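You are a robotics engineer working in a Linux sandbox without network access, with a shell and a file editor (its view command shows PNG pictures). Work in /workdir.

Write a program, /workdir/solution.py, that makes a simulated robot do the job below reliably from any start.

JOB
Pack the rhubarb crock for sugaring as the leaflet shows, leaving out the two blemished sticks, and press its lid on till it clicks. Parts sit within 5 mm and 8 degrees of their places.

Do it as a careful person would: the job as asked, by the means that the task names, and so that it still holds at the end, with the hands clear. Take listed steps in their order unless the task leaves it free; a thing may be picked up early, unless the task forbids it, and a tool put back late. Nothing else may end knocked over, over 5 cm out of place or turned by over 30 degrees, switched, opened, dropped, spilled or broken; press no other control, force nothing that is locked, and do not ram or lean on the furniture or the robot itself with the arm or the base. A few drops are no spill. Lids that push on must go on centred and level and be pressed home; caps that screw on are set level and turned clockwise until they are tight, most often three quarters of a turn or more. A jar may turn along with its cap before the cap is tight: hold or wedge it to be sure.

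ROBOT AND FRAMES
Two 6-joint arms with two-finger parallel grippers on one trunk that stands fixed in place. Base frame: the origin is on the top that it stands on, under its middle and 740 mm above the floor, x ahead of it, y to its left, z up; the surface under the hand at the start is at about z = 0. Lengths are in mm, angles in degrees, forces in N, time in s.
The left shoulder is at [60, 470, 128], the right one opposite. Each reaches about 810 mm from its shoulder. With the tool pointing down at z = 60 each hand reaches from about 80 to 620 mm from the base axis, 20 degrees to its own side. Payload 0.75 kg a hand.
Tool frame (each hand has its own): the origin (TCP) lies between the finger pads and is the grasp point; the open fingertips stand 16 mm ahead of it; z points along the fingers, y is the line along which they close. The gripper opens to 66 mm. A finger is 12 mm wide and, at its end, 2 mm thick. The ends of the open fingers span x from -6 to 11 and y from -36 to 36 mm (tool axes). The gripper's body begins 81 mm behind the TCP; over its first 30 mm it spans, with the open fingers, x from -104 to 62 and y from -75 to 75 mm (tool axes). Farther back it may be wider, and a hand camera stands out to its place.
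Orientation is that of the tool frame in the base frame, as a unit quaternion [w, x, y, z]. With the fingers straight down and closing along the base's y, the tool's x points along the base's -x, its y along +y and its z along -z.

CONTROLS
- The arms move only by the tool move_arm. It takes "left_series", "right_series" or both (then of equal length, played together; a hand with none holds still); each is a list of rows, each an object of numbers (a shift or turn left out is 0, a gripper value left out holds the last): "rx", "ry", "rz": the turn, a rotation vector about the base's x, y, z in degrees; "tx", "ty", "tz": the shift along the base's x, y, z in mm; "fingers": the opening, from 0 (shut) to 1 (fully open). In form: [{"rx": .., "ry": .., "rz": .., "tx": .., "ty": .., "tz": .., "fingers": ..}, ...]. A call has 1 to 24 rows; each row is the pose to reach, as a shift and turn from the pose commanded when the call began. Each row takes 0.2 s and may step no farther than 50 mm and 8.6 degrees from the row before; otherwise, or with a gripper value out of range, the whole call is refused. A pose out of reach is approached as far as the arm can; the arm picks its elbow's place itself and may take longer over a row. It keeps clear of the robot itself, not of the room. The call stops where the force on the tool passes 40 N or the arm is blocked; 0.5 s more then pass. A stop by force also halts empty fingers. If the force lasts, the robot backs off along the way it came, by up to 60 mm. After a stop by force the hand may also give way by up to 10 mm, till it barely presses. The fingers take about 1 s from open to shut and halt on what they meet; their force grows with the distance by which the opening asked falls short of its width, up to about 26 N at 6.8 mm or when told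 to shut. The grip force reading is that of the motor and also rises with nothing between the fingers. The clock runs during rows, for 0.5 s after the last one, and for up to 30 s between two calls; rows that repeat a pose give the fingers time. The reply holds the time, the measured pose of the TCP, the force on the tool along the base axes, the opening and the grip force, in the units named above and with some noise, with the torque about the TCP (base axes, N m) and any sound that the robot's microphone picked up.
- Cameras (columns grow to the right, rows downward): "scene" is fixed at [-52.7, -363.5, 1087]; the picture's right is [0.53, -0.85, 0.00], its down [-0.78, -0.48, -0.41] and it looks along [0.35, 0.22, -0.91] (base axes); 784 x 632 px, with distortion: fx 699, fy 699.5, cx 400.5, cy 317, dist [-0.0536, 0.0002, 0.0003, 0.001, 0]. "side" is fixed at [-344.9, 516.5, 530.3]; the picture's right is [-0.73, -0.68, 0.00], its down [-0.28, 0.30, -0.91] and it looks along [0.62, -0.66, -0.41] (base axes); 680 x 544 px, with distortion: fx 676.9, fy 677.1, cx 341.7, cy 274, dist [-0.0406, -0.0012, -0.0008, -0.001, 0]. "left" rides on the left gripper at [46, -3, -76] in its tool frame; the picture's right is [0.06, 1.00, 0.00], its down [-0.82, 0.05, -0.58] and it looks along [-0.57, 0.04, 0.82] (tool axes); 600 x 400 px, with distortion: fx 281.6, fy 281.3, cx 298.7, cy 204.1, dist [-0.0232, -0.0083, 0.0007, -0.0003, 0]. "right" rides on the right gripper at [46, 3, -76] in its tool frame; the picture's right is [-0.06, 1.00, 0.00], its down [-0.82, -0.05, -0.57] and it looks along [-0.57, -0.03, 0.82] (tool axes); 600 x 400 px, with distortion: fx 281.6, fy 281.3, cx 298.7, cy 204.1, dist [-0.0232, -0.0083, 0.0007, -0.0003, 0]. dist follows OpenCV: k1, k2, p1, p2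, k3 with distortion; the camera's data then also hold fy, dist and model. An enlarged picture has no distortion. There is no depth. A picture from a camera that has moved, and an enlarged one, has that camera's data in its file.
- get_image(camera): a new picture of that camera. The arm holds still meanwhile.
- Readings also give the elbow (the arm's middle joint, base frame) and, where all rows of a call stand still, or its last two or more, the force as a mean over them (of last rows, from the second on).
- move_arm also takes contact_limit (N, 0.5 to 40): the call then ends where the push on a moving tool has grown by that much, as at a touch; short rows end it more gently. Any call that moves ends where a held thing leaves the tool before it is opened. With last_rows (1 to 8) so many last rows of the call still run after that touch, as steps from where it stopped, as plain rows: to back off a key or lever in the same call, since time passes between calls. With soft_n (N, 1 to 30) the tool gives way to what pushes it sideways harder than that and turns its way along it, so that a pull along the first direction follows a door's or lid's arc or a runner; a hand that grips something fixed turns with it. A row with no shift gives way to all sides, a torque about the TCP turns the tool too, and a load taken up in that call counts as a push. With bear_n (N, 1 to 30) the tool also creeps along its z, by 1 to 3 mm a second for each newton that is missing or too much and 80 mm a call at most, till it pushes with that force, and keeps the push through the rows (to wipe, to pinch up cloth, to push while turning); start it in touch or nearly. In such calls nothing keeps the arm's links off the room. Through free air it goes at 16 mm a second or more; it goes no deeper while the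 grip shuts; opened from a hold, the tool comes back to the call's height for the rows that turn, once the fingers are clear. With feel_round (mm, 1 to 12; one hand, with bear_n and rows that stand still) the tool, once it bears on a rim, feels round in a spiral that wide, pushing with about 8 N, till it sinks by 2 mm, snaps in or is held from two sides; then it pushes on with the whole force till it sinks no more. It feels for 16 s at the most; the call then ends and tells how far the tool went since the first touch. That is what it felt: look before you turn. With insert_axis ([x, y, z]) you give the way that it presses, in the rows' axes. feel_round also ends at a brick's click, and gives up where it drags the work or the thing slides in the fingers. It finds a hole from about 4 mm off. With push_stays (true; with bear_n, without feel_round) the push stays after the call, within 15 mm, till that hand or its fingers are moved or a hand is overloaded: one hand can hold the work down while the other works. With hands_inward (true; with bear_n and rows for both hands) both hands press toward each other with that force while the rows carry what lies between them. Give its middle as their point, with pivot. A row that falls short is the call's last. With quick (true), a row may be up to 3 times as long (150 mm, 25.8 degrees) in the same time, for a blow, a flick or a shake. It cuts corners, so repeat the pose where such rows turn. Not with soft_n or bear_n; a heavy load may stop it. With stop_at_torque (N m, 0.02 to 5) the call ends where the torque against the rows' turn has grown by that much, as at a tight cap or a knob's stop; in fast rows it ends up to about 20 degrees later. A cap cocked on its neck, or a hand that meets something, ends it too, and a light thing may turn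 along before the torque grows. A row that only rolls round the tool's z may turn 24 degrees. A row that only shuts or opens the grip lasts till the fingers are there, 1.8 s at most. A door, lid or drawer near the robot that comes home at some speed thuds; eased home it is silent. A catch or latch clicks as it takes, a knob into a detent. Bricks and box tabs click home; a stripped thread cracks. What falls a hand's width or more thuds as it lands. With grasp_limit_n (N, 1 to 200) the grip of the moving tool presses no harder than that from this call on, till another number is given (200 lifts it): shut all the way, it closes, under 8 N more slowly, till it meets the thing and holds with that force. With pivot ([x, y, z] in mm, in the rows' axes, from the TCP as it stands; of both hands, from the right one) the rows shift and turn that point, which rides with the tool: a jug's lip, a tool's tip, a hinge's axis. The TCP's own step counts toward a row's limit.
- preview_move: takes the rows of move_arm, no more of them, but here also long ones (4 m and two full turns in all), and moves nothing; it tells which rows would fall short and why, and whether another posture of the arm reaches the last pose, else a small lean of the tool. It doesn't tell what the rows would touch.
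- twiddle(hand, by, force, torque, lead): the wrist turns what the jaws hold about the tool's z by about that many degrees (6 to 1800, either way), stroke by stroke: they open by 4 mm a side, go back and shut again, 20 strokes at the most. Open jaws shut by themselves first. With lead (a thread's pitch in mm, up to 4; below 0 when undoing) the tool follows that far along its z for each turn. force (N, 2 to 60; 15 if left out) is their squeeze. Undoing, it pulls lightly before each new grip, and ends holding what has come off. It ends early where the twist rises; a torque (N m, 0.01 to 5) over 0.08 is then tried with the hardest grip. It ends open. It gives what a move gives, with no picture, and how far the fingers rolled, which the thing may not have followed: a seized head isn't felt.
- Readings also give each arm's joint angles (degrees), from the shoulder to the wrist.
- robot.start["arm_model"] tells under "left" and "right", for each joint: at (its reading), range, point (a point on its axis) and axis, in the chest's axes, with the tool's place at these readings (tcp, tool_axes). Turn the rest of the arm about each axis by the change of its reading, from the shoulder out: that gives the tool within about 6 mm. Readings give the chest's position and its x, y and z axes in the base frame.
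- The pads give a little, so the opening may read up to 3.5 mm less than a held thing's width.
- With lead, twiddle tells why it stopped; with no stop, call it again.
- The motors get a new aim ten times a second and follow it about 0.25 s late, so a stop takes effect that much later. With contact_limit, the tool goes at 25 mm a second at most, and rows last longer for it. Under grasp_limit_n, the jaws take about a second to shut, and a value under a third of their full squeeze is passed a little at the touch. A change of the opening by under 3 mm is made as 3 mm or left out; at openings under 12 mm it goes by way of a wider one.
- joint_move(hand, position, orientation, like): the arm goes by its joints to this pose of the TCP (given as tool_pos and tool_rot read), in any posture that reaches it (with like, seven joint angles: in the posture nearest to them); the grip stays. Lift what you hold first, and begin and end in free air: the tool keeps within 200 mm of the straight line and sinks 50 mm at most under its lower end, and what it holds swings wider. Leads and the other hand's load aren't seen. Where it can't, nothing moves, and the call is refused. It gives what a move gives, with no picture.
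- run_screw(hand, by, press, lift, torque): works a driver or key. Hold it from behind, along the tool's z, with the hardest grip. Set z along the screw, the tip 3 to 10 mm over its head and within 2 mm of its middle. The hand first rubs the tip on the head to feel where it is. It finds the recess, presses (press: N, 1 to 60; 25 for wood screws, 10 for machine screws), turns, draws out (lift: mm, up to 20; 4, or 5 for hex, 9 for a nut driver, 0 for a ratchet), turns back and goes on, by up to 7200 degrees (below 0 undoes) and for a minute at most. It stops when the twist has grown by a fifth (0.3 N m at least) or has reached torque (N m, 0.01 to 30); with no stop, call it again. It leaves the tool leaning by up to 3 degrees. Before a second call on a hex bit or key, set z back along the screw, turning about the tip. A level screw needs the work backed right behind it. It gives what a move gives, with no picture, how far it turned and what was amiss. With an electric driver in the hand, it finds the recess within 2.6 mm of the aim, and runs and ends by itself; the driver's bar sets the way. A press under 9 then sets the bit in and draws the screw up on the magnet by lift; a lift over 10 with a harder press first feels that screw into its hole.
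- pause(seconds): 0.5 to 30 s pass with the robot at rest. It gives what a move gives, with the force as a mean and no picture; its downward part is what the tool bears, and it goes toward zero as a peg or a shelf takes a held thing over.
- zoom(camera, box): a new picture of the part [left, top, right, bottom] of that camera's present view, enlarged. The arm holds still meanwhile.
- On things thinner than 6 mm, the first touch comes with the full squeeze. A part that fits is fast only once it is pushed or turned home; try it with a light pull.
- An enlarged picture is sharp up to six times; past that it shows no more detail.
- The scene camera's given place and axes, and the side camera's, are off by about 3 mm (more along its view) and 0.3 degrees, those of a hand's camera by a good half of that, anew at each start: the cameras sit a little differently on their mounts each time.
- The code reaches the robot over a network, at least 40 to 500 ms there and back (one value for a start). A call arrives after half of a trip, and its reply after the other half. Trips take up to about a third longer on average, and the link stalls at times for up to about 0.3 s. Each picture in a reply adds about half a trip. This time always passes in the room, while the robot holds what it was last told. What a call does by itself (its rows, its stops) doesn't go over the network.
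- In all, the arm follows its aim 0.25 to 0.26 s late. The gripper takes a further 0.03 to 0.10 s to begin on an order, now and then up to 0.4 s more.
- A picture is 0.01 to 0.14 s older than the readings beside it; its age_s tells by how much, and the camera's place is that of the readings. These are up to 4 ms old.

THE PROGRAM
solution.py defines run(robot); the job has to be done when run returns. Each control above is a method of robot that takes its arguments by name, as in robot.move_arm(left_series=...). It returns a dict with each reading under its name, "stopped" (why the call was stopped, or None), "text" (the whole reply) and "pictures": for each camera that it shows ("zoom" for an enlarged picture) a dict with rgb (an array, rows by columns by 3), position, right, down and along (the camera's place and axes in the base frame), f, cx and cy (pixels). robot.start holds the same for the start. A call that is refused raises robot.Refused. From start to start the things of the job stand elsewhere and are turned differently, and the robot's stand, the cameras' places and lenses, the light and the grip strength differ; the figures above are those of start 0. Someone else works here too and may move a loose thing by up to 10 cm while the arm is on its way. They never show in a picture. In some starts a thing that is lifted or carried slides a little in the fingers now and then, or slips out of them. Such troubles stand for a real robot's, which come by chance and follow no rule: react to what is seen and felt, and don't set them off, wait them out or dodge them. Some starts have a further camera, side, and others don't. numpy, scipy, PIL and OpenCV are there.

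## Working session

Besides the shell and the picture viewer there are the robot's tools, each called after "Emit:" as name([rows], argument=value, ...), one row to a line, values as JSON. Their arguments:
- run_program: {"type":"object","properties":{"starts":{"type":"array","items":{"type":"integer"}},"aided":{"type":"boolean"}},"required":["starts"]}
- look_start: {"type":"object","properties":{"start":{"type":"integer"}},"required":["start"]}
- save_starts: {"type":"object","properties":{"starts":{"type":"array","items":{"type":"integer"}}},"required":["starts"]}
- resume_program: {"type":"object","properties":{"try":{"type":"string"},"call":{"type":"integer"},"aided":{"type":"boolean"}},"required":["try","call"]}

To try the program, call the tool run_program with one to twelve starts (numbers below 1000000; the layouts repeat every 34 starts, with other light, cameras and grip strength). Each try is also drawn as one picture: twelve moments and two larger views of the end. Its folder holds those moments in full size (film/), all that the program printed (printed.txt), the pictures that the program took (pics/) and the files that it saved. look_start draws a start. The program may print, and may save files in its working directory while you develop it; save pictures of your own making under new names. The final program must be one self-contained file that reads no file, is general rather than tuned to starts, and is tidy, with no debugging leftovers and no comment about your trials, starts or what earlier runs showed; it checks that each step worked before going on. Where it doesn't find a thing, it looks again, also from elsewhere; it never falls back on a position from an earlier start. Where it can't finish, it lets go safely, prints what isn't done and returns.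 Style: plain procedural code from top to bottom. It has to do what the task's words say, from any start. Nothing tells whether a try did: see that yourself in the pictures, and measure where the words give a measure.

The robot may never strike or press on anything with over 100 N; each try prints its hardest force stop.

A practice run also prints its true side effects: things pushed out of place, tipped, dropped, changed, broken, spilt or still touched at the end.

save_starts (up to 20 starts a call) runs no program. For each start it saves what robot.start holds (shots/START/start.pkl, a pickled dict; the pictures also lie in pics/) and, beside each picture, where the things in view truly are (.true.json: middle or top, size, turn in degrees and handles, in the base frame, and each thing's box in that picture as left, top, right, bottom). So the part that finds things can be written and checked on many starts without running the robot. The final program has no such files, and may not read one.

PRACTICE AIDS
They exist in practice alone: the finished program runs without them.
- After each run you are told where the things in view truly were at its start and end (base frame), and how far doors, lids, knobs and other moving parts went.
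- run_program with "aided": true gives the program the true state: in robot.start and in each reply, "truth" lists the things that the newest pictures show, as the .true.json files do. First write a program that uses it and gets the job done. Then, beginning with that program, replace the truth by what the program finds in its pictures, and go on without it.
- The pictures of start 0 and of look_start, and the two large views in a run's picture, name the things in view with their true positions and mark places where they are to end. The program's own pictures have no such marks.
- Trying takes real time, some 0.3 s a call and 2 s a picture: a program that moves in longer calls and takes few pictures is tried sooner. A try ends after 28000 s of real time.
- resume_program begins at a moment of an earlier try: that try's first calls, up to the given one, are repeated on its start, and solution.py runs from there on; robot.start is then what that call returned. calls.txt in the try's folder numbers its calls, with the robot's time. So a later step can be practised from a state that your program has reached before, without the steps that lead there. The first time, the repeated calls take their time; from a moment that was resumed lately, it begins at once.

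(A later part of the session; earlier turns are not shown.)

View /workdir/tmp/a.png

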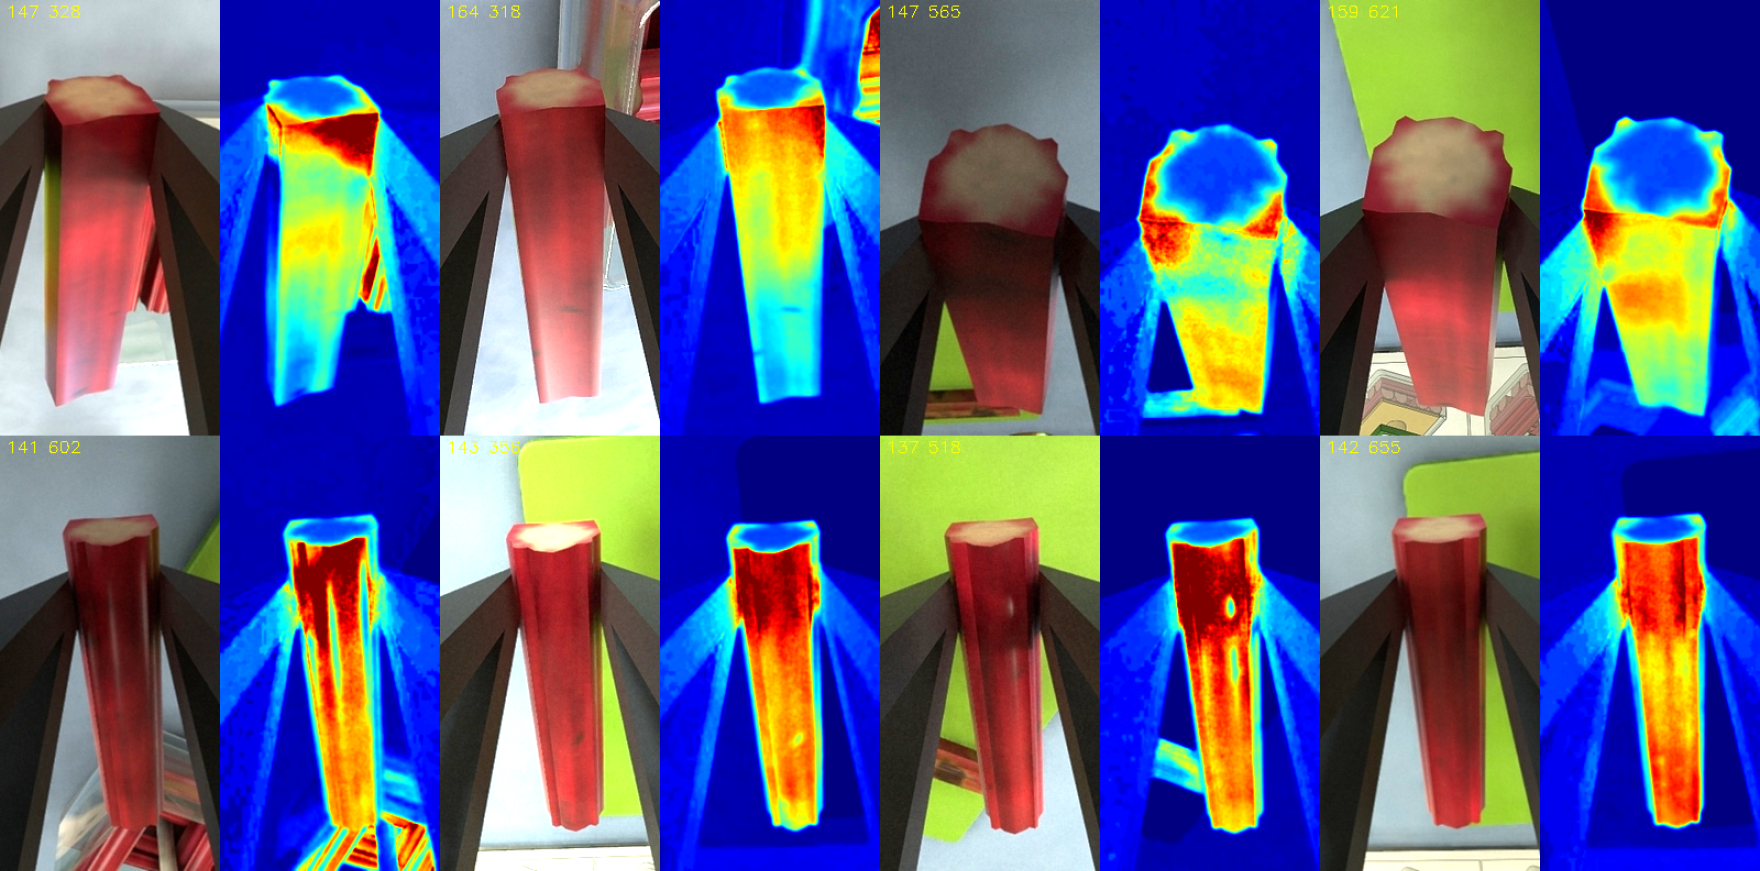

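```bash
cd /workdir && cat mk.sh && wc -l src/*.py && cat src/10_head.py src/20_geom.py src/30_arm.py
```

```text
#!/bin/sh
cd /workdir; cat src/*.py "$@" > solution.py; python3 -m py_compile solution.py
   55 src/10_head.py
   78 src/20_geom.py
   91 src/30_arm.py
  105 src/40_motion.py
  309 src/50_pics.py
  103 src/55_body.py
  169 src/60_plan.py
  195 src/70_find.py
  381 src/80_steps.py
   55 src/90_run.py
 1541 total
"""Packs the rhubarb crock: drain grid, two crossed layers of four sound sticks, weight, lid.

Lengths are in mm and angles in degrees. Poses are 4 x 4 matrices in the base frame. The
pose of a part lies at the middle of its underside, that of a stick at its very middle.
The arms' readings are off by several mm and degrees, so each arm's errors are first fitted
to pictures from its hand camera.
"""
from functools import lru_cache
from itertools import chain, product
from types import SimpleNamespace

import cv2
import numpy as np
from scipy.optimize import least_squares
from scipy.spatial.transform import Rotation
from scipy.stats import siegelslopes

# Parts.
CROCK_WIDTH, CROCK_HEIGHT, CROCK_FLOOR = 113.0, 56.0, 5.0
GRID_WIDTH, GRID_THICK, GRID_PITCH, STEM_TOP, STEM_RADIUS = 99.0, 6.0, 13.0, 70.0, 5.0
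STICK_LENGTH, STICK_WIDTH, STICK_HEIGHT = 97.0, 21.0, 18.0
WEIGHT_WIDTH, WEIGHT_THICK, HUB_TOP, HUB_RADIUS = 94.0, 4.0, 21.0, 14.0
LID_WIDTH, LID_SKIRT, KNOB_TOP, KNOB_RADIUS = 121.0, 12.0, 58.0, 15.0
BOARD_LENGTH, BOARD_WIDTH, BOARD_THICK = 290.0, 250.0, 8.0
STEM_SHOULDER, KNOB_FOOT = 66.0, 46.5

# Things as prisms: length, width, corner radius and height.
STEM = (2 * STEM_RADIUS, 2 * STEM_RADIUS, STEM_RADIUS, CROCK_FLOOR + STEM_TOP)
PRISMS = {'crock': [(CROCK_WIDTH, CROCK_WIDTH, 9, CROCK_HEIGHT), STEM],
          'grid': [(GRID_WIDTH, GRID_WIDTH, 9, GRID_THICK), STEM],
          'weight': [(WEIGHT_WIDTH, WEIGHT_WIDTH, 1, WEIGHT_THICK), (2 * HUB_RADIUS, 2 * HUB_RADIUS, HUB_RADIUS, HUB_TOP)],
          'lid': [(LID_WIDTH, LID_WIDTH, 1, LID_SKIRT), (112, 112, 10, KNOB_FOOT),
                  (2 * KNOB_RADIUS, 2 * KNOB_RADIUS, KNOB_RADIUS, KNOB_TOP)],
          'board': [(BOARD_LENGTH, BOARD_WIDTH, 12, BOARD_THICK)],
          'stick': [(STICK_LENGTH, STICK_WIDTH, 1, STICK_HEIGHT / 2)],
          'blemished': [(STICK_LENGTH, STICK_WIDTH, 1, STICK_HEIGHT / 2)],
          'leaflet': [(20, 430, 1, 310)]}
FIXTURES = {'mast foot': [(100, 100, 50, 92)], 'mast': [(44, 44, 22, 700)],
            'arm foot': [(205, 205, 90, 30), (130, 130, 65, 190)]}
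PRISMS.update(FIXTURES)

# Robot.
FULL_OPENING, TIP = 66.0, 16.0
DOWN = np.diag([-1.0, 1.0, -1.0, 1.0])
JOINT_LOW = np.array([-170.0, -98.0, 14.0, -100.0, 8.0, -167.0])
JOINT_HIGH = np.array([170.0, 66.0, 168.0, 100.0, 121.0, 167.0])

# What is known of the robot and the bench; run() fills it in.
W = SimpleNamespace()


class Trouble(Exception):
    """A step that did not work."""


# ---------------------------------------------------------------- geometry

def frame(rot=None, pos=(0, 0, 0)):
    pose = np.eye(4)
    if rot is not None:
        pose[:3, :3] = rot
    pose[:3, 3] = pos
    return pose


def shift(x=0.0, y=0.0, z=0.0):
    return frame(None, (x, y, z))


def turn(x=0.0, y=0.0, z=0.0):
    """The turn by a rotation vector."""
    return frame(cv2.Rodrigues(np.radians(np.array([x, y, z], float)))[0])


def upright(x, y, z, yaw):
    return shift(x, y, z) @ turn(z=yaw)


def inverse(pose):
    return frame(pose[:3, :3].T, -pose[:3, :3].T @ pose[:3, 3])


def carry(pose, points):
    return np.asarray(points, float) @ pose[:3, :3].T + pose[:3, 3]


def nudged(pose, step):
    """The pose, shifted by step[:3] and turned on the spot by step[3:], in base axes."""
    return frame(turn(*step[3:])[:3, :3] @ pose[:3, :3], pose[:3, 3] + step[:3])


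def gap(start, end):
    """The step that nudges start to end."""
    rot = Rotation.from_matrix(end[:3, :3] @ start[:3, :3].T).as_rotvec(degrees=True)
    return np.r_[end[:3, 3] - start[:3, 3], rot]


def yaw_of(pose):
    return np.degrees(np.arctan2(pose[1, 0], pose[0, 0]))


def tilt_of(pose):
    return np.degrees(np.arccos(min(1.0, abs(pose[2, 2]))))


def wrap(angle, period=360.0):
    return (angle + period / 2) % period - period / 2


def aligned(pose, like, period=90.0):
    """Of a symmetrical part's like poses, the one that is turned most like the other pose."""
    return pose @ turn(z=period * round((yaw_of(like) - yaw_of(pose)) / period))


def apart(a, b):
    """The level distance between two poses."""
    return np.linalg.norm(a[:2, 3] - b[:2, 3])


def outline(length, width, radius, z, steps=5):
    """The corners of a level, rounded rectangle, anticlockwise."""
    points = []
    for k, (sx, sy) in enumerate(((1, 1), (-1, 1), (-1, -1), (1, -1))):
        for a in np.radians(90 * k + np.linspace(0, 90, steps)):
            points.append((sx * (length / 2 - radius) + radius * np.cos(a),
                           sy * (width / 2 - radius) + radius * np.sin(a), z))
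    return np.array(points)


def slab(length, width, radius, low, high):
    return np.vstack([outline(length, width, radius, low), outline(length, width, radius, high)])


# ---------------------------------------------------------------- arm model

# How far the true arm may differ from its model: six joint zeros, the sag of three joints
# (degrees per N m), the shoulder's place and tilt, two link lengths, the hand's place on
# the wrist, and the camera's place and turn on the hand.
ERROR_SPREAD = np.r_[1.0, 1.0, 1.0, 2.0, 2.0, 4.0, 0.1, 0.15, 0.4, 4.0, 4.0, 3.0, 0.3, 0.3,
                     1.5, 1.5, 1.5, 1.5, 2.5, 1.2, 1.2, 1.2, 0.15, 0.15, 0.15]
NO_ERROR = np.zeros(len(ERROR_SPREAD))


def new_arm(name):
    start = W.robot.start
    model = start['arm_model'][name]
    shoulder, elbow, wrist = (np.array(model['point'][k]) for k in (1, 3, 5))
    side = np.sign(model['axis'][0][2])
    upper = elbow - shoulder
    outward = np.radians(side * model['at'][0])
    lean = np.degrees(np.arctan2(upper[:2] @ (np.cos(outward), np.sin(outward)), upper[2]))
    arm = SimpleNamespace(
        name=name, shoulder=shoulder + start['chest position'], bend=lean - model['at'][1],
        upper=np.linalg.norm(upper), fore=np.linalg.norm(wrist - elbow),
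        hand=np.linalg.norm(np.array(model['tcp']) - wrist),
        error=NO_ERROR.copy(), lag=np.zeros(6), sightings=[], load=None)
    arm.mount = inverse(read_pose(arm)) @ camera_pose(start['pictures'][name])
    return arm


def read_pose(arm):
    w, x, y, z = W.reply[arm.name + '_tool_rot']
    return frame(Rotation.from_quat([x, y, z, w]).as_matrix(), W.reply[arm.name + '_tool_pos'])


def sagged(arm, joints, rates):
    """The joints, with shoulder, elbow and wrist turned by so many degrees per N m of the arm's weight."""
    levers = np.sin(np.radians([joints[1] + arm.bend, joints[1] + joints[2], joints[1] + joints[2] + joints[4]]))
    shoulder, elbow, wrist = rates * (np.array([[5.4, 3.2, 0.7], [0, 3.2, 0.7], [0, 0, 0.7]]) @ levers)
    return joints + (0, shoulder, elbow, 0, wrist, 0)


def tool_at(arm, joints, error=NO_ERROR):
    """Forward kinematics, with the arm's errors if they are given."""
    q = sagged(arm, joints, error[6:9]) + error[:6]
    return (shift(*(arm.shoulder + error[9:12])) @ turn(*error[12:14]) @ turn(z=q[0])
            @ turn(y=q[1] + arm.bend) @ shift(z=arm.upper + error[14])
            @ turn(y=q[2] - arm.bend) @ shift(z=arm.fore + error[15])
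            @ turn(z=q[3]) @ turn(y=q[4]) @ turn(z=q[5])
            @ shift(error[16], error[17], arm.hand + error[18]))


def joints_for(arm, pose):
    """Inverse kinematics, elbow up; out of reach the elbow comes out straight."""
    x, y, z = pose[:3, 3] - arm.hand * pose[:3, 2] - arm.shoulder
    out = np.hypot(x, y)
    cosine = (out ** 2 + z ** 2 - arm.upper ** 2 - arm.fore ** 2) / (2 * arm.upper * arm.fore)
    fold = np.arccos(np.clip(cosine, -1, 1))
    rise = np.arctan2(out, z) - np.arctan2(arm.fore * np.sin(fold), arm.upper + arm.fore * np.cos(fold))
    waist, rise, fold = np.degrees([np.arctan2(y, x), rise, fold])
    r = (turn(z=waist) @ turn(y=rise + fold)).T @ pose
    wrist = np.degrees([np.arctan2(r[1, 2], r[0, 2]), np.arccos(np.clip(r[2, 2], -1, 1)),
                        np.arctan2(r[2, 1], -r[2, 0])])
    return np.r_[waist, rise - arm.bend, fold + arm.bend, wrist]


def true_of(arm, reading):
    return tool_at(arm, joints_for(arm, reading), arm.error)


def tool_pose(arm):
    return true_of(arm, read_pose(arm))


def reading_for(arm, pose):
    """What the arm reads when its tool truly is at the pose."""
    reading = pose
    for _ in range(3):
        joints = joints_for(arm, reading)
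        reading = pose @ inverse(tool_at(arm, joints, arm.error)) @ tool_at(arm, joints)
    return reading


def joint_room(arm, pose):
    """Degrees left to the nearest joint limit; below zero the pose is out of reach."""
    joints = joints_for(arm, pose) - arm.error[:6]
    low = JOINT_LOW + [0, 0, arm.bend, 0, 0, 0]
    return min((joints - low).min(), (JOINT_HIGH - joints).min())


def camera_mount(arm, error):
    return nudged(arm.mount, error[19:25])
```

```bash
cd /workdir && cat src/40_motion.py src/50_pics.py
```

```text
# ---------------------------------------------------------------- motion

# Each joint lags its aim by this many degrees for friction; three also sag under it, in degrees per N m.
JOINT_PLAY = np.array([0.17, 0.74, 0.42, 0.1, 0.19, 0.12])
JOINT_SAG = np.array([0.16, 0.15, 0.3])
ROW_KEYS = ('tx', 'ty', 'tz', 'rx', 'ry', 'rz')


def lean_of(pose):
    """The level rotation vector that takes a tool pointing down to the pose's direction."""
    axis = np.cross([0, 0, -1], pose[:3, 2])
    size = np.linalg.norm(axis)
    return axis * np.degrees(np.arctan2(size, -pose[2, 2])) / max(size, 1e-9)


def polar(arm, pose):
    """Bearing, radius and height round the shoulder, the lean, and the roll from the bearing."""
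    x, y = pose[:2, 3] - arm.shoulder[:2]
    bearing, lean = np.degrees(np.arctan2(y, x)), lean_of(pose)
    roll = wrap(yaw_of(turn(*-lean) @ pose @ DOWN) - bearing)
    return np.r_[bearing, np.hypot(x, y), pose[2, 3], lean[:2], roll]


def from_polar(arm, p):
    place = arm.shoulder[:2] + p[1] * np.array([np.cos(np.radians(p[0])), np.sin(np.radians(p[0]))])
    return shift(*place, p[2]) @ turn(p[3], p[4]) @ turn(z=p[0] + p[5]) @ DOWN


def line(start, end, stride=20.0):
    """Poses along a straight line."""
    step = gap(start, end)
    count = int(max(1, np.ceil(np.linalg.norm(step[:3]) / stride), np.ceil(np.linalg.norm(step[3:]) / 5)))
    return [nudged(start, step * (k + 1) / count) for k in range(count)]


def arc(arm, start, end):
    """Poses round the shoulder, easing in and out; the wrist never rolls through its stop."""
    a, b = polar(arm, start), polar(arm, end)
    shift_mm = np.linalg.norm([np.radians(b[0] - a[0]) * max(a[1], b[1]), b[1] - a[1], b[2] - a[2]])
    turn_deg = np.linalg.norm([b[3] - a[3], b[4] - a[4], b[0] + b[5] - a[0] - a[5]])
    count = int(max(2, np.ceil(shift_mm / 34) + 2, np.ceil(turn_deg / 6.5) + 2))
    speed = np.minimum(np.minimum(np.arange(count), np.arange(count)[::-1]) + 1, 3)
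    return [from_polar(arm, a + (b - a) * s) for s in np.cumsum(speed) / speed.sum()]


def aim_for(arm, joints):
    """The pose to command for the joints to be drawn to these angles."""
    return tool_at(arm, sagged(arm, joints, -JOINT_SAG))


def send(arm, steps, opening=None, **options):
    fingers = {} if opening is None else {'fingers': min(opening / FULL_OPENING, 1.0)}
    rows = [dict(zip(ROW_KEYS, map(float, step)), **fingers) for step in steps]
    W.reply = W.robot.move_arm(**{arm.name + '_series': rows}, **options)
    return W.reply['stopped']


def follow(arm, poses, opening=None, **options):
    """Moves the tool through true poses, taking up the joints' play. Returns why it stopped."""
    for first in range(0, len(poses), 24):
        start = before = joints_for(arm, read_pose(arm))
        aim, lag, steps = aim_for(arm, start + arm.lag), arm.lag, []
        for pose in poses[first:first + 24]:
            joints = joints_for(arm, reading_for(arm, pose))
            moves = np.abs(joints - before) > 0.04
            lag, before = np.where(moves, np.sign(joints - before) * JOINT_PLAY, lag), np.where(moves, joints, before)
            steps.append(gap(aim, aim_for(arm, joints + lag)))
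        stopped = send(arm, steps, opening, **options)
        missed = joints - joints_for(arm, read_pose(arm))
        arm.lag = np.zeros(6) if stopped else np.clip(lag + missed * np.where(before == start, 1, 0.5), -2, 2)
        if stopped:
            return stopped
    return None


def settle(arm, goal, within=0.7, tries=8):
    """Corrects the tool's pose until it is at the goal, each time with as few joints as will do."""
    weights = 1 / (within * np.array([1, 1, 2, 1.2, 1.2, 1.8]))
    for attempt in range(tries + 1):
        joints, here = joints_for(arm, read_pose(arm)), tool_pose(arm)
        miss = gap(here, goal) * weights
        if np.linalg.norm(miss) < 1:
            return True
        slopes = np.array([gap(here, tool_at(arm, joints + step, arm.error)) * weights for step in np.eye(6)]).T
        steps = [np.linalg.lstsq(slopes * used, miss, rcond=1e-3)[0] for used in product((0, 1), repeat=6)]
        step = min(steps, key=lambda step: ((slopes @ step - miss) ** 2).sum() + JOINT_PLAY @ (np.abs(step) > 1e-6))
        if attempt == tries or follow(arm, line(here, tool_at(arm, joints + step, arm.error))):
            return False


def slide(arm, goal, stride=20.0, opening=None, **options):
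    return follow(arm, line(tool_pose(arm), goal, stride), opening, **options)


def width(arm):
    return W.reply[arm.name + '_width']


def set_fingers(arm, opening, **options):
    """Works the fingers, with the joints' aim taken back so that the arm does not creep."""
    joints = joints_for(arm, read_pose(arm))
    send(arm, [gap(aim_for(arm, joints + arm.lag), aim_for(arm, joints))], opening, **options)
    arm.lag = joints - joints_for(arm, read_pose(arm))


# ---------------------------------------------------------------- pictures

def camera_pose(picture):
    axes = np.c_[picture['right'], picture['down'], picture['along']]
    return frame(Rotation.from_matrix(axes).as_matrix(), picture['position'])


def cast_of(picture):
    """A camera's colour cast, judged by the bench top: the bluest thing that it sees."""
    logs = np.log(cv2.blur(np.ascontiguousarray(picture['rgb']), (7, 7)).reshape(-1, 3) + 5.0)
    logs = logs[logs[:, 1] > 4.3]
    top = logs[logs[:, 2] - logs[:, 0] > np.percentile(logs[:, 2] - logs[:, 0], 85)]
    return np.median(top - top[:, 1:2], 0) - (-0.12, 0, 0.08)


def view_of(picture, name, arm=None):
    """An undistorted picture with its camera's true pose and its colour measures."""
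    lens = np.array([[picture['f'], 0, picture['cx']],
                     [0, picture.get('fy', picture['f']), picture['cy']], [0, 0, 1]])
    rgb = np.ascontiguousarray(picture['rgb'])
    if picture.get('dist') is not None:
        rgb = cv2.undistort(rgb, lens, np.array(picture['dist'], float))
    view = SimpleNamespace(rgb=rgb.astype(np.float32), lens=lens, pose=camera_pose(picture), arm=arm,
                           clear=np.ones(rgb.shape[:2], np.uint8))
    soft = np.log(cv2.GaussianBlur(view.rgb, (0, 0), 0.8) + 5) - W.casts[name].astype(np.float32)
    view.red, view.blue, view.light = soft[..., 0] - soft[..., 1], soft[..., 2] - soft[..., 1], soft[..., 1]
    if not arm:
        view.pose = W.scene_error @ view.pose
    else:
        view.joints = joints_for(arm, view.pose @ inverse(arm.mount))
        place_camera(view)
        for side in (-1, 1):
            hide(view, carry(view.tool, finger_corners(side, width(arm) - 2)))
    return view


def place_camera(view):
    view.tool = tool_at(view.arm, view.joints, view.arm.error)
    view.pose = view.tool @ camera_mount(view.arm, view.arm.error)


def project(view, points, camera=None):
    seen = carry(inverse(view.pose if camera is None else camera), points) @ view.lens.T
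    return seen[..., :2] / np.maximum(seen[..., 2:], 1.0)


def hide(view, points):
    """Marks the part of the picture that a convex thing covers."""
    cv2.fillConvexPoly(view.clear, cv2.convexHull(np.clip(project(view, points), -2e4, 2e4).astype(np.int32)), 0)


def look(arm=None, points=None):
    """A picture from an arm's camera, enlarged on the points if they are given, or of the scene."""
    name = arm.name if arm else 'scene'
    if points is None:
        return view_of(W.robot.get_image(camera=name)['pictures'][name], name, arm)
    first = W.robot.start['pictures'][name]
    seen = carry(inverse(tool_pose(arm) @ camera_mount(arm, arm.error)), points)
    pixels = seen[:, :2] / np.maximum(seen[:, 2:], 1.0) * first['f'] + (first['cx'], first['cy'])
    size = np.array(first['rgb'].shape[1::-1])
    low, high = np.clip(pixels.min(0), 0, size), np.clip(pixels.max(0), 0, size)
    span = size * np.clip(((high - low) / size).max(), 1 / 6, 0.98)
    corner = np.clip((low + high - span) / 2, 0, size - span)
    box = [int(v) for v in np.r_[corner, corner + span]]
    return view_of(W.robot.zoom(camera=name, box=box)['pictures']['zoom'], name, arm)


def sample(image, pixels):
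    pixels = np.asarray(pixels, np.float32)
    return cv2.remap(image, pixels[..., 0], pixels[..., 1], cv2.INTER_LINEAR)


def greyish(view):
    """The pixels that may show the bench top, bare or through glass."""
    return ((np.abs(view.red + 0.1) < 0.14) & (np.abs(view.blue - 0.05) < 0.16) & (view.red - view.blue < 0.05)
            & (view.light > 3.8) & (view.rgb.min(2) < 215)).astype(np.uint8)


def colour(view, kind):
    """The pixels that have the colour of a kind of part."""
    red, blue = view.red, view.blue
    if kind == 'stick':
        mask = red > 0.1 if view.arm else red - 0.25 * blue > 0.42
    elif kind == 'cut':
        mask = red > 0.7
    elif kind == 'weight':
        mask = (red - blue > 0.25) & (red > 0.0) & (red < 0.45)
    elif kind in ('grid', 'stem'):
        mask = (red - blue > -0.02) & (red < 0.3) & (blue > -0.35) & (view.light > 4.3) | (view.rgb.min(2) > 215)
    elif kind == 'crock':
        size = 2 * int(25 * view.lens[0, 0] / view.pose[2, 3]) + 1
        grey = cv2.erode(greyish(view), np.ones((5, 5), np.uint8)) > 0
        bench = cv2.dilate(np.where(grey, cv2.blur(blue, (5, 5)), -1), np.ones((size, size), np.uint8))
        mask = grey & (bench - blue > 0.045)
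    else:
        mask = (blue < -0.35) & (red < -0.08)
    return cv2.GaussianBlur(mask.astype(np.float32), (0, 0), 0.7)


# ---------------------------------------------------------------- fitting shapes to pictures

HALF_SECTION = np.array([(9.3, -9), (10, -3), (10, 0.6), (8, 3.3), (7.8, 6.1), (6.7, 7), (5, 6.7), (2.7, 8.1)])
STICK_SECTION = np.vstack([HALF_SECTION, (0, 9), HALF_SECTION[::-1] * (-1, 1), (-5, -9), (0, -8.3), (5, -9)])
HOLES = np.array([(i * GRID_PITCH, j * GRID_PITCH, GRID_THICK)
                  for i in range(-3, 4) for j in range(-3, 4) if i or j])
LEVEL = np.array([50.0, 50.0, 0, 0, 0, 30.0])


def plate_edges(kind, eye):
    """Points on a plate's silhouette as seen from the eye, and the edges' directions there.
    Of the crock these are its rim; of the lid the sides that its dome does not hide, and its knob."""
    length, breadth, radius, height = PRISMS[kind][0]
    edges = [round_edges(KNOB_RADIUS, KNOB_FOOT, KNOB_TOP - 0.5, eye)] if kind == 'lid' else []
    for k in range(4):
        side = turn(z=90 * k)
        out, half = ((length, breadth) if k % 2 == 0 else (breadth, length))
        z = 0.0 if eye @ side[:3, 0] > out / 2 and kind != 'crock' else height
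        along = np.linspace(-1, 1, 24) * (half / 2 - radius - 3)
        if kind != 'lid' or eye @ side[:3, 0] > 0:
            edges.append((carry(side, np.c_[np.full(24, out / 2), along, np.full(24, z)]), np.tile(side[:3, 1], (24, 1))))
    return map(np.vstack, zip(*edges))


def round_edges(radius, low, high, eye):
    """The same for an upright cylinder."""
    angles = np.radians(np.arange(0, 360, 10))
    out = np.c_[np.cos(angles), np.sin(angles)]
    return np.c_[radius * out, np.where(out @ eye[:2] > radius, low, high)], np.c_[-out[:, 1], out[:, 0], 0 * angles]


def stem_edges(eye):
    """The same for the tip of the grid's stem."""
    points, ways = round_edges(STEM_RADIUS, 0, STEM_SHOULDER, eye)
    back = eye[:2] / np.linalg.norm(eye[:2])
    flanks = [(-side * STEM_RADIUS * back[1], side * STEM_RADIUS * back[0], STEM_SHOULDER - down)
              for side in (1, -1) for down in range(1, 9)]
    far = points[:, 2] > 0
    return np.vstack([points[far], flanks]), np.vstack([ways[far], np.repeat([(0, 0, 1), (0, 0, -1)], 8, 0)])


def stick_edges(eye, cut):
    """The same for a stick, which lies along its x axis, or for the border of its skin at a cut face in view."""
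    sight = STICK_SECTION - eye[1:]
    bearing = np.arctan2(sight @ (eye[2], -eye[1]), sight @ -eye[1:])
    first, last, count = bearing.argmin(), bearing.argmax(), len(STICK_SECTION)
    along = np.linspace(-1, 1, 0 if cut else 20) * (STICK_LENGTH / 2 - 3)
    points = [(x, *STICK_SECTION[k]) for k in (first, last) for x in along]
    ways = [(way, 0, 0) for way in (1, -1) for _ in along]
    for end in (np.sign(eye[0]),) if cut else (-1, 1):
        near = cut or eye[0] * end < STICK_LENGTH / 2
        start, stop = (last, first) if near else (first, last)
        for k in range(start, start + (stop - start) % count):
            a, b = STICK_SECTION[k % count], STICK_SECTION[(k + 1) % count]
            if abs(bearing[k % count] - bearing[(k + 1) % count]) * np.linalg.norm(eye[1:]) > 0.7:
                points += [(end * STICK_LENGTH / 2, *(a + s * (b - a))) for s in (0.3, 0.7)]
                ways += [(0, *((a - b) / np.linalg.norm(a - b) * end * (1 if near else -1)))] * 2
    return np.array(points), np.array(ways)


def edge_normals(view, pose, points, ways):
    """The points' pixels, the outward normals there, and the pixels to a millimetre."""
    world = carry(pose, points)
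    pixels = project(view, world)
    along = project(view, carry(pose, points + ways)) - pixels
    along /= np.linalg.norm(along, axis=1, keepdims=True) + 1e-9
    depth = (world - view.pose[:3, 3]) @ view.pose[:3, 2]
    return pixels, np.c_[-along[:, 1], along[:, 0]], view.lens[0, 0] / np.maximum(depth, 1.0)


def mask_border(mask, rays):
    """On each ray, the step out of the mask that is nearest to the ray's middle."""
    inside = sample(mask, rays)
    leaves = (inside[:, :-1] >= 0.5) & (inside[:, 1:] < 0.5)
    return np.where(leaves, np.abs(np.arange(60) - 29.5), np.inf).argmin(1) + 0.5, leaves.any(1)


def colour_border(view, rays):
    """On each ray, the place where the colour is halfway between those of its ends."""
    colours = sample(view.rgb, rays)
    outer = colours[:, -10:].mean(1, keepdims=True)
    step = colours[:, :10].mean(1, keepdims=True) - outer
    size = (step ** 2).sum(2)
    return np.clip(((colours - outer) * step).sum(2) / (size + 1e-6), 0, 1).sum(1) - 0.5, size[:, 0] > 12 ** 2


def glass_border(view, rays, reach):
    """On each ray, the steepest step from greenish glass out to the bluer bench top."""
    way = (rays[:, -1:] - rays[:, :1]) / (2 * reach)
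    bench, rise = np.where(greyish(view), view.blue, -1), 0
    for aside in (-1.5, -0.5, 0.5, 1.5):
        deep, inner, outer = (rays + out * way + aside * way[..., ::-1] * (1, -1) for out in (-2.8, -1.0, 1.0))
        beyond = sample(bench, outer)
        step = beyond - (sample(view.blue, deep) + sample(view.blue, inner)) / 2
        rise += step * ((beyond > beyond.max(1, keepdims=True) - 0.05) & (step < 0.3)) / 4
    rise *= np.abs(np.arange(61) - rise.argmax(1)[:, None]) < 45 / reach
    crest = np.maximum(rise - 0.6 * rise.max(1, keepdims=True), 0) + 1e-9
    return crest @ np.arange(61) / crest.sum(1), rise.max(1) > 0.035


def trace_edges(view, kind, pose, reach, mask=None):
    """Finds a part's border within reach mm of its expected silhouette, by its mask if one is given."""
    eye = carry(inverse(pose), view.pose[:3, 3])
    points, ways = (stick_edges(eye, kind == 'cut') if kind in ('stick', 'cut') else
                    stem_edges(eye) if kind == 'stem' else plate_edges(kind, eye))
    pixels, normals, scale = edge_normals(view, pose, points, ways)
    span = np.maximum(reach * scale, 3)
    rays = pixels[:, None] + (np.linspace(-1, 1, 61) * span[:, None])[..., None] * normals[:, None]
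    at, found = (glass_border(view, rays, reach) if kind == 'crock' else
                 colour_border(view, rays) if mask is None else mask_border(mask, rays))
    met = pixels + ((at / 30 - 1) * span)[:, None] * normals
    clear = view.clear.astype(np.float32)
    found &= (sample(clear, met[:, None] + np.outer(scale, (-1.3, 1.3))[..., None] * normals[:, None]) > 0.99).all(1)
    return SimpleNamespace(view=view, points=points[found], pixels=met[found], normals=normals[found], scale=scale[found],
                           expected=max(sample(clear, pixels[None]).sum(), 0.4 * len(points)))


def find_holes(view, pose):
    """Matches the grid's holes to the dark dots in the picture."""
    pixels, _, scale = edge_normals(view, pose, HOLES, np.tile([1.0, 0, 0], (len(HOLES), 1)))
    size = 2 * int(3.5 * scale.max()) + 3
    around = cv2.morphologyEx(view.light, cv2.MORPH_CLOSE, np.ones((size, size), np.uint8))
    _, _, boxes, middles = cv2.connectedComponentsWithStats((around - view.light > 0.3).astype(np.uint8))
    area = boxes[:, 4] / np.median(scale) ** 2
    middles = middles[(area > 3) & (area < 22) & (boxes[:, 4] > 0.55 * boxes[:, 2] * boxes[:, 3])]
    middles = np.vstack([middles, [-1e3, -1e3]])
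    distance = np.linalg.norm(pixels[:, None] - middles, axis=2)
    found = (distance.min(1) < 4 * scale) & (sample(view.clear, pixels[None])[0] > 0)
    return SimpleNamespace(view=view, points=np.repeat(HOLES[found], 2, 0),
                           pixels=np.repeat(middles[distance.argmin(1)][found], 2, 0),
                           normals=np.tile(np.eye(2), (found.sum(), 1)),
                           scale=np.repeat(scale[found], 2), expected=2 * len(HOLES))


def misfit(sighting, pose, camera=None):
    """How far, in mm, each matched point lies from where the pose puts it."""
    pixels = project(sighting.view, carry(pose, sighting.points), camera)
    return ((pixels - sighting.pixels) * sighting.normals).sum(1) / sighting.scale


def solve_pose(sightings, guess, freedom, noise):
    """The best pose near the guess; freedom is the spread of its six shifts and turns."""
    def moved(x):
        return guess @ nudged(np.eye(4), x * freedom)

    def residuals(x):
        return np.concatenate([misfit(s, moved(x)) / noise for s in sightings] + [x])

    return moved(least_squares(residuals, np.zeros(6), loss='soft_l1', max_nfev=30).x)


def agreement(sightings, pose, tolerance):
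    """The share of the expected outline that is seen where the pose puts it."""
    return (sum((1 / (1 + (misfit(s, pose) / np.maximum(tolerance, 1 / s.scale)) ** 2)).sum() for s in sightings)
            / sum(s.expected for s in sightings))


def fit_part(views, kind, guess, freedom=LEVEL, reach=8.0):
    """Refines a part's pose from its outline. The answer holds the pose, the share of the
    outline that agrees with it, and the matched points."""
    masks = [colour(view, kind) for view in views]
    fit = SimpleNamespace(pose=guess, share=0.0, sightings=[])
    for gate in (reach, *np.geomspace(reach, 2.5, 3 if reach < 25 else 5)):
        fit.sightings = [trace_edges(view, kind, fit.pose, gate, mask) for view, mask in zip(views, masks)]
        if min(len(s.points) for s in fit.sightings) < (6 if kind == 'cut' else 12):
            return fit
        fit.pose = solve_pose(fit.sightings, guess, freedom, max(gate / 8, 0.4))
    fit.share = agreement(fit.sightings, fit.pose, 0.3 if kind == 'cut' else 1.0)
    for _ in range(0 if kind in ('crock', 'cut') else 2):
        fine = [find_holes(view, fit.pose) if kind == 'grid' else trace_edges(view, kind, fit.pose, 1.3) for view in views]
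        if min(len(s.points) for s in fine) >= 24:
            fit.sightings, fit.pose = fine, solve_pose(fine, guess, freedom, 0.25)
    return fit


def fit_stick(views, guess, roll, freedom, reach):
    """The same for a stick that lies rolled by about that angle. The pose leaves out the roll."""
    fit = fit_part(views, 'stick', guess @ turn(x=roll), freedom, reach)
    up = fit.pose[:3, :3].T @ guess[:3, 2]
    fit.pose = fit.pose @ turn(x=-np.degrees(np.arctan2(up[1], up[2])))
    return fit


def calibrate(arm):
    """Fits the arm's errors, and the places of the parts that it saw, to all its sightings."""
    marks = list({id(s.mark): s.mark for s in arm.sightings}.values())
    count = len(ERROR_SPREAD)
    spread = np.concatenate([ERROR_SPREAD] + [mark.freedom for mark in marks])

    def poses(x):
        steps = (x * spread)[count:].reshape(-1, 6)
        return {id(mark): nudged(mark.guess, step) for mark, step in zip(marks, steps)}

    def residuals(x):
        error, placed, out = x[:count] * ERROR_SPREAD, poses(x), [x]
        mount = camera_mount(arm, error)
        for s in arm.sightings:
            miss = misfit(s, placed[id(s.mark)], tool_at(arm, s.view.joints, error) @ mount)
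            out.append(miss / np.sqrt(1 + np.abs(miss) / s.noise) / s.noise * np.sqrt(12 / len(miss)))
        return np.concatenate(out)

    start = np.r_[arm.error / ERROR_SPREAD, np.zeros(6 * len(marks))]
    x = least_squares(residuals, start, method='lm', max_nfev=12 * len(start)).x
    arm.error = x[:count] * ERROR_SPREAD
    for mark in marks:
        mark.pose = poses(x)[id(mark)]
    for s in arm.sightings:
        place_camera(s.view)
```

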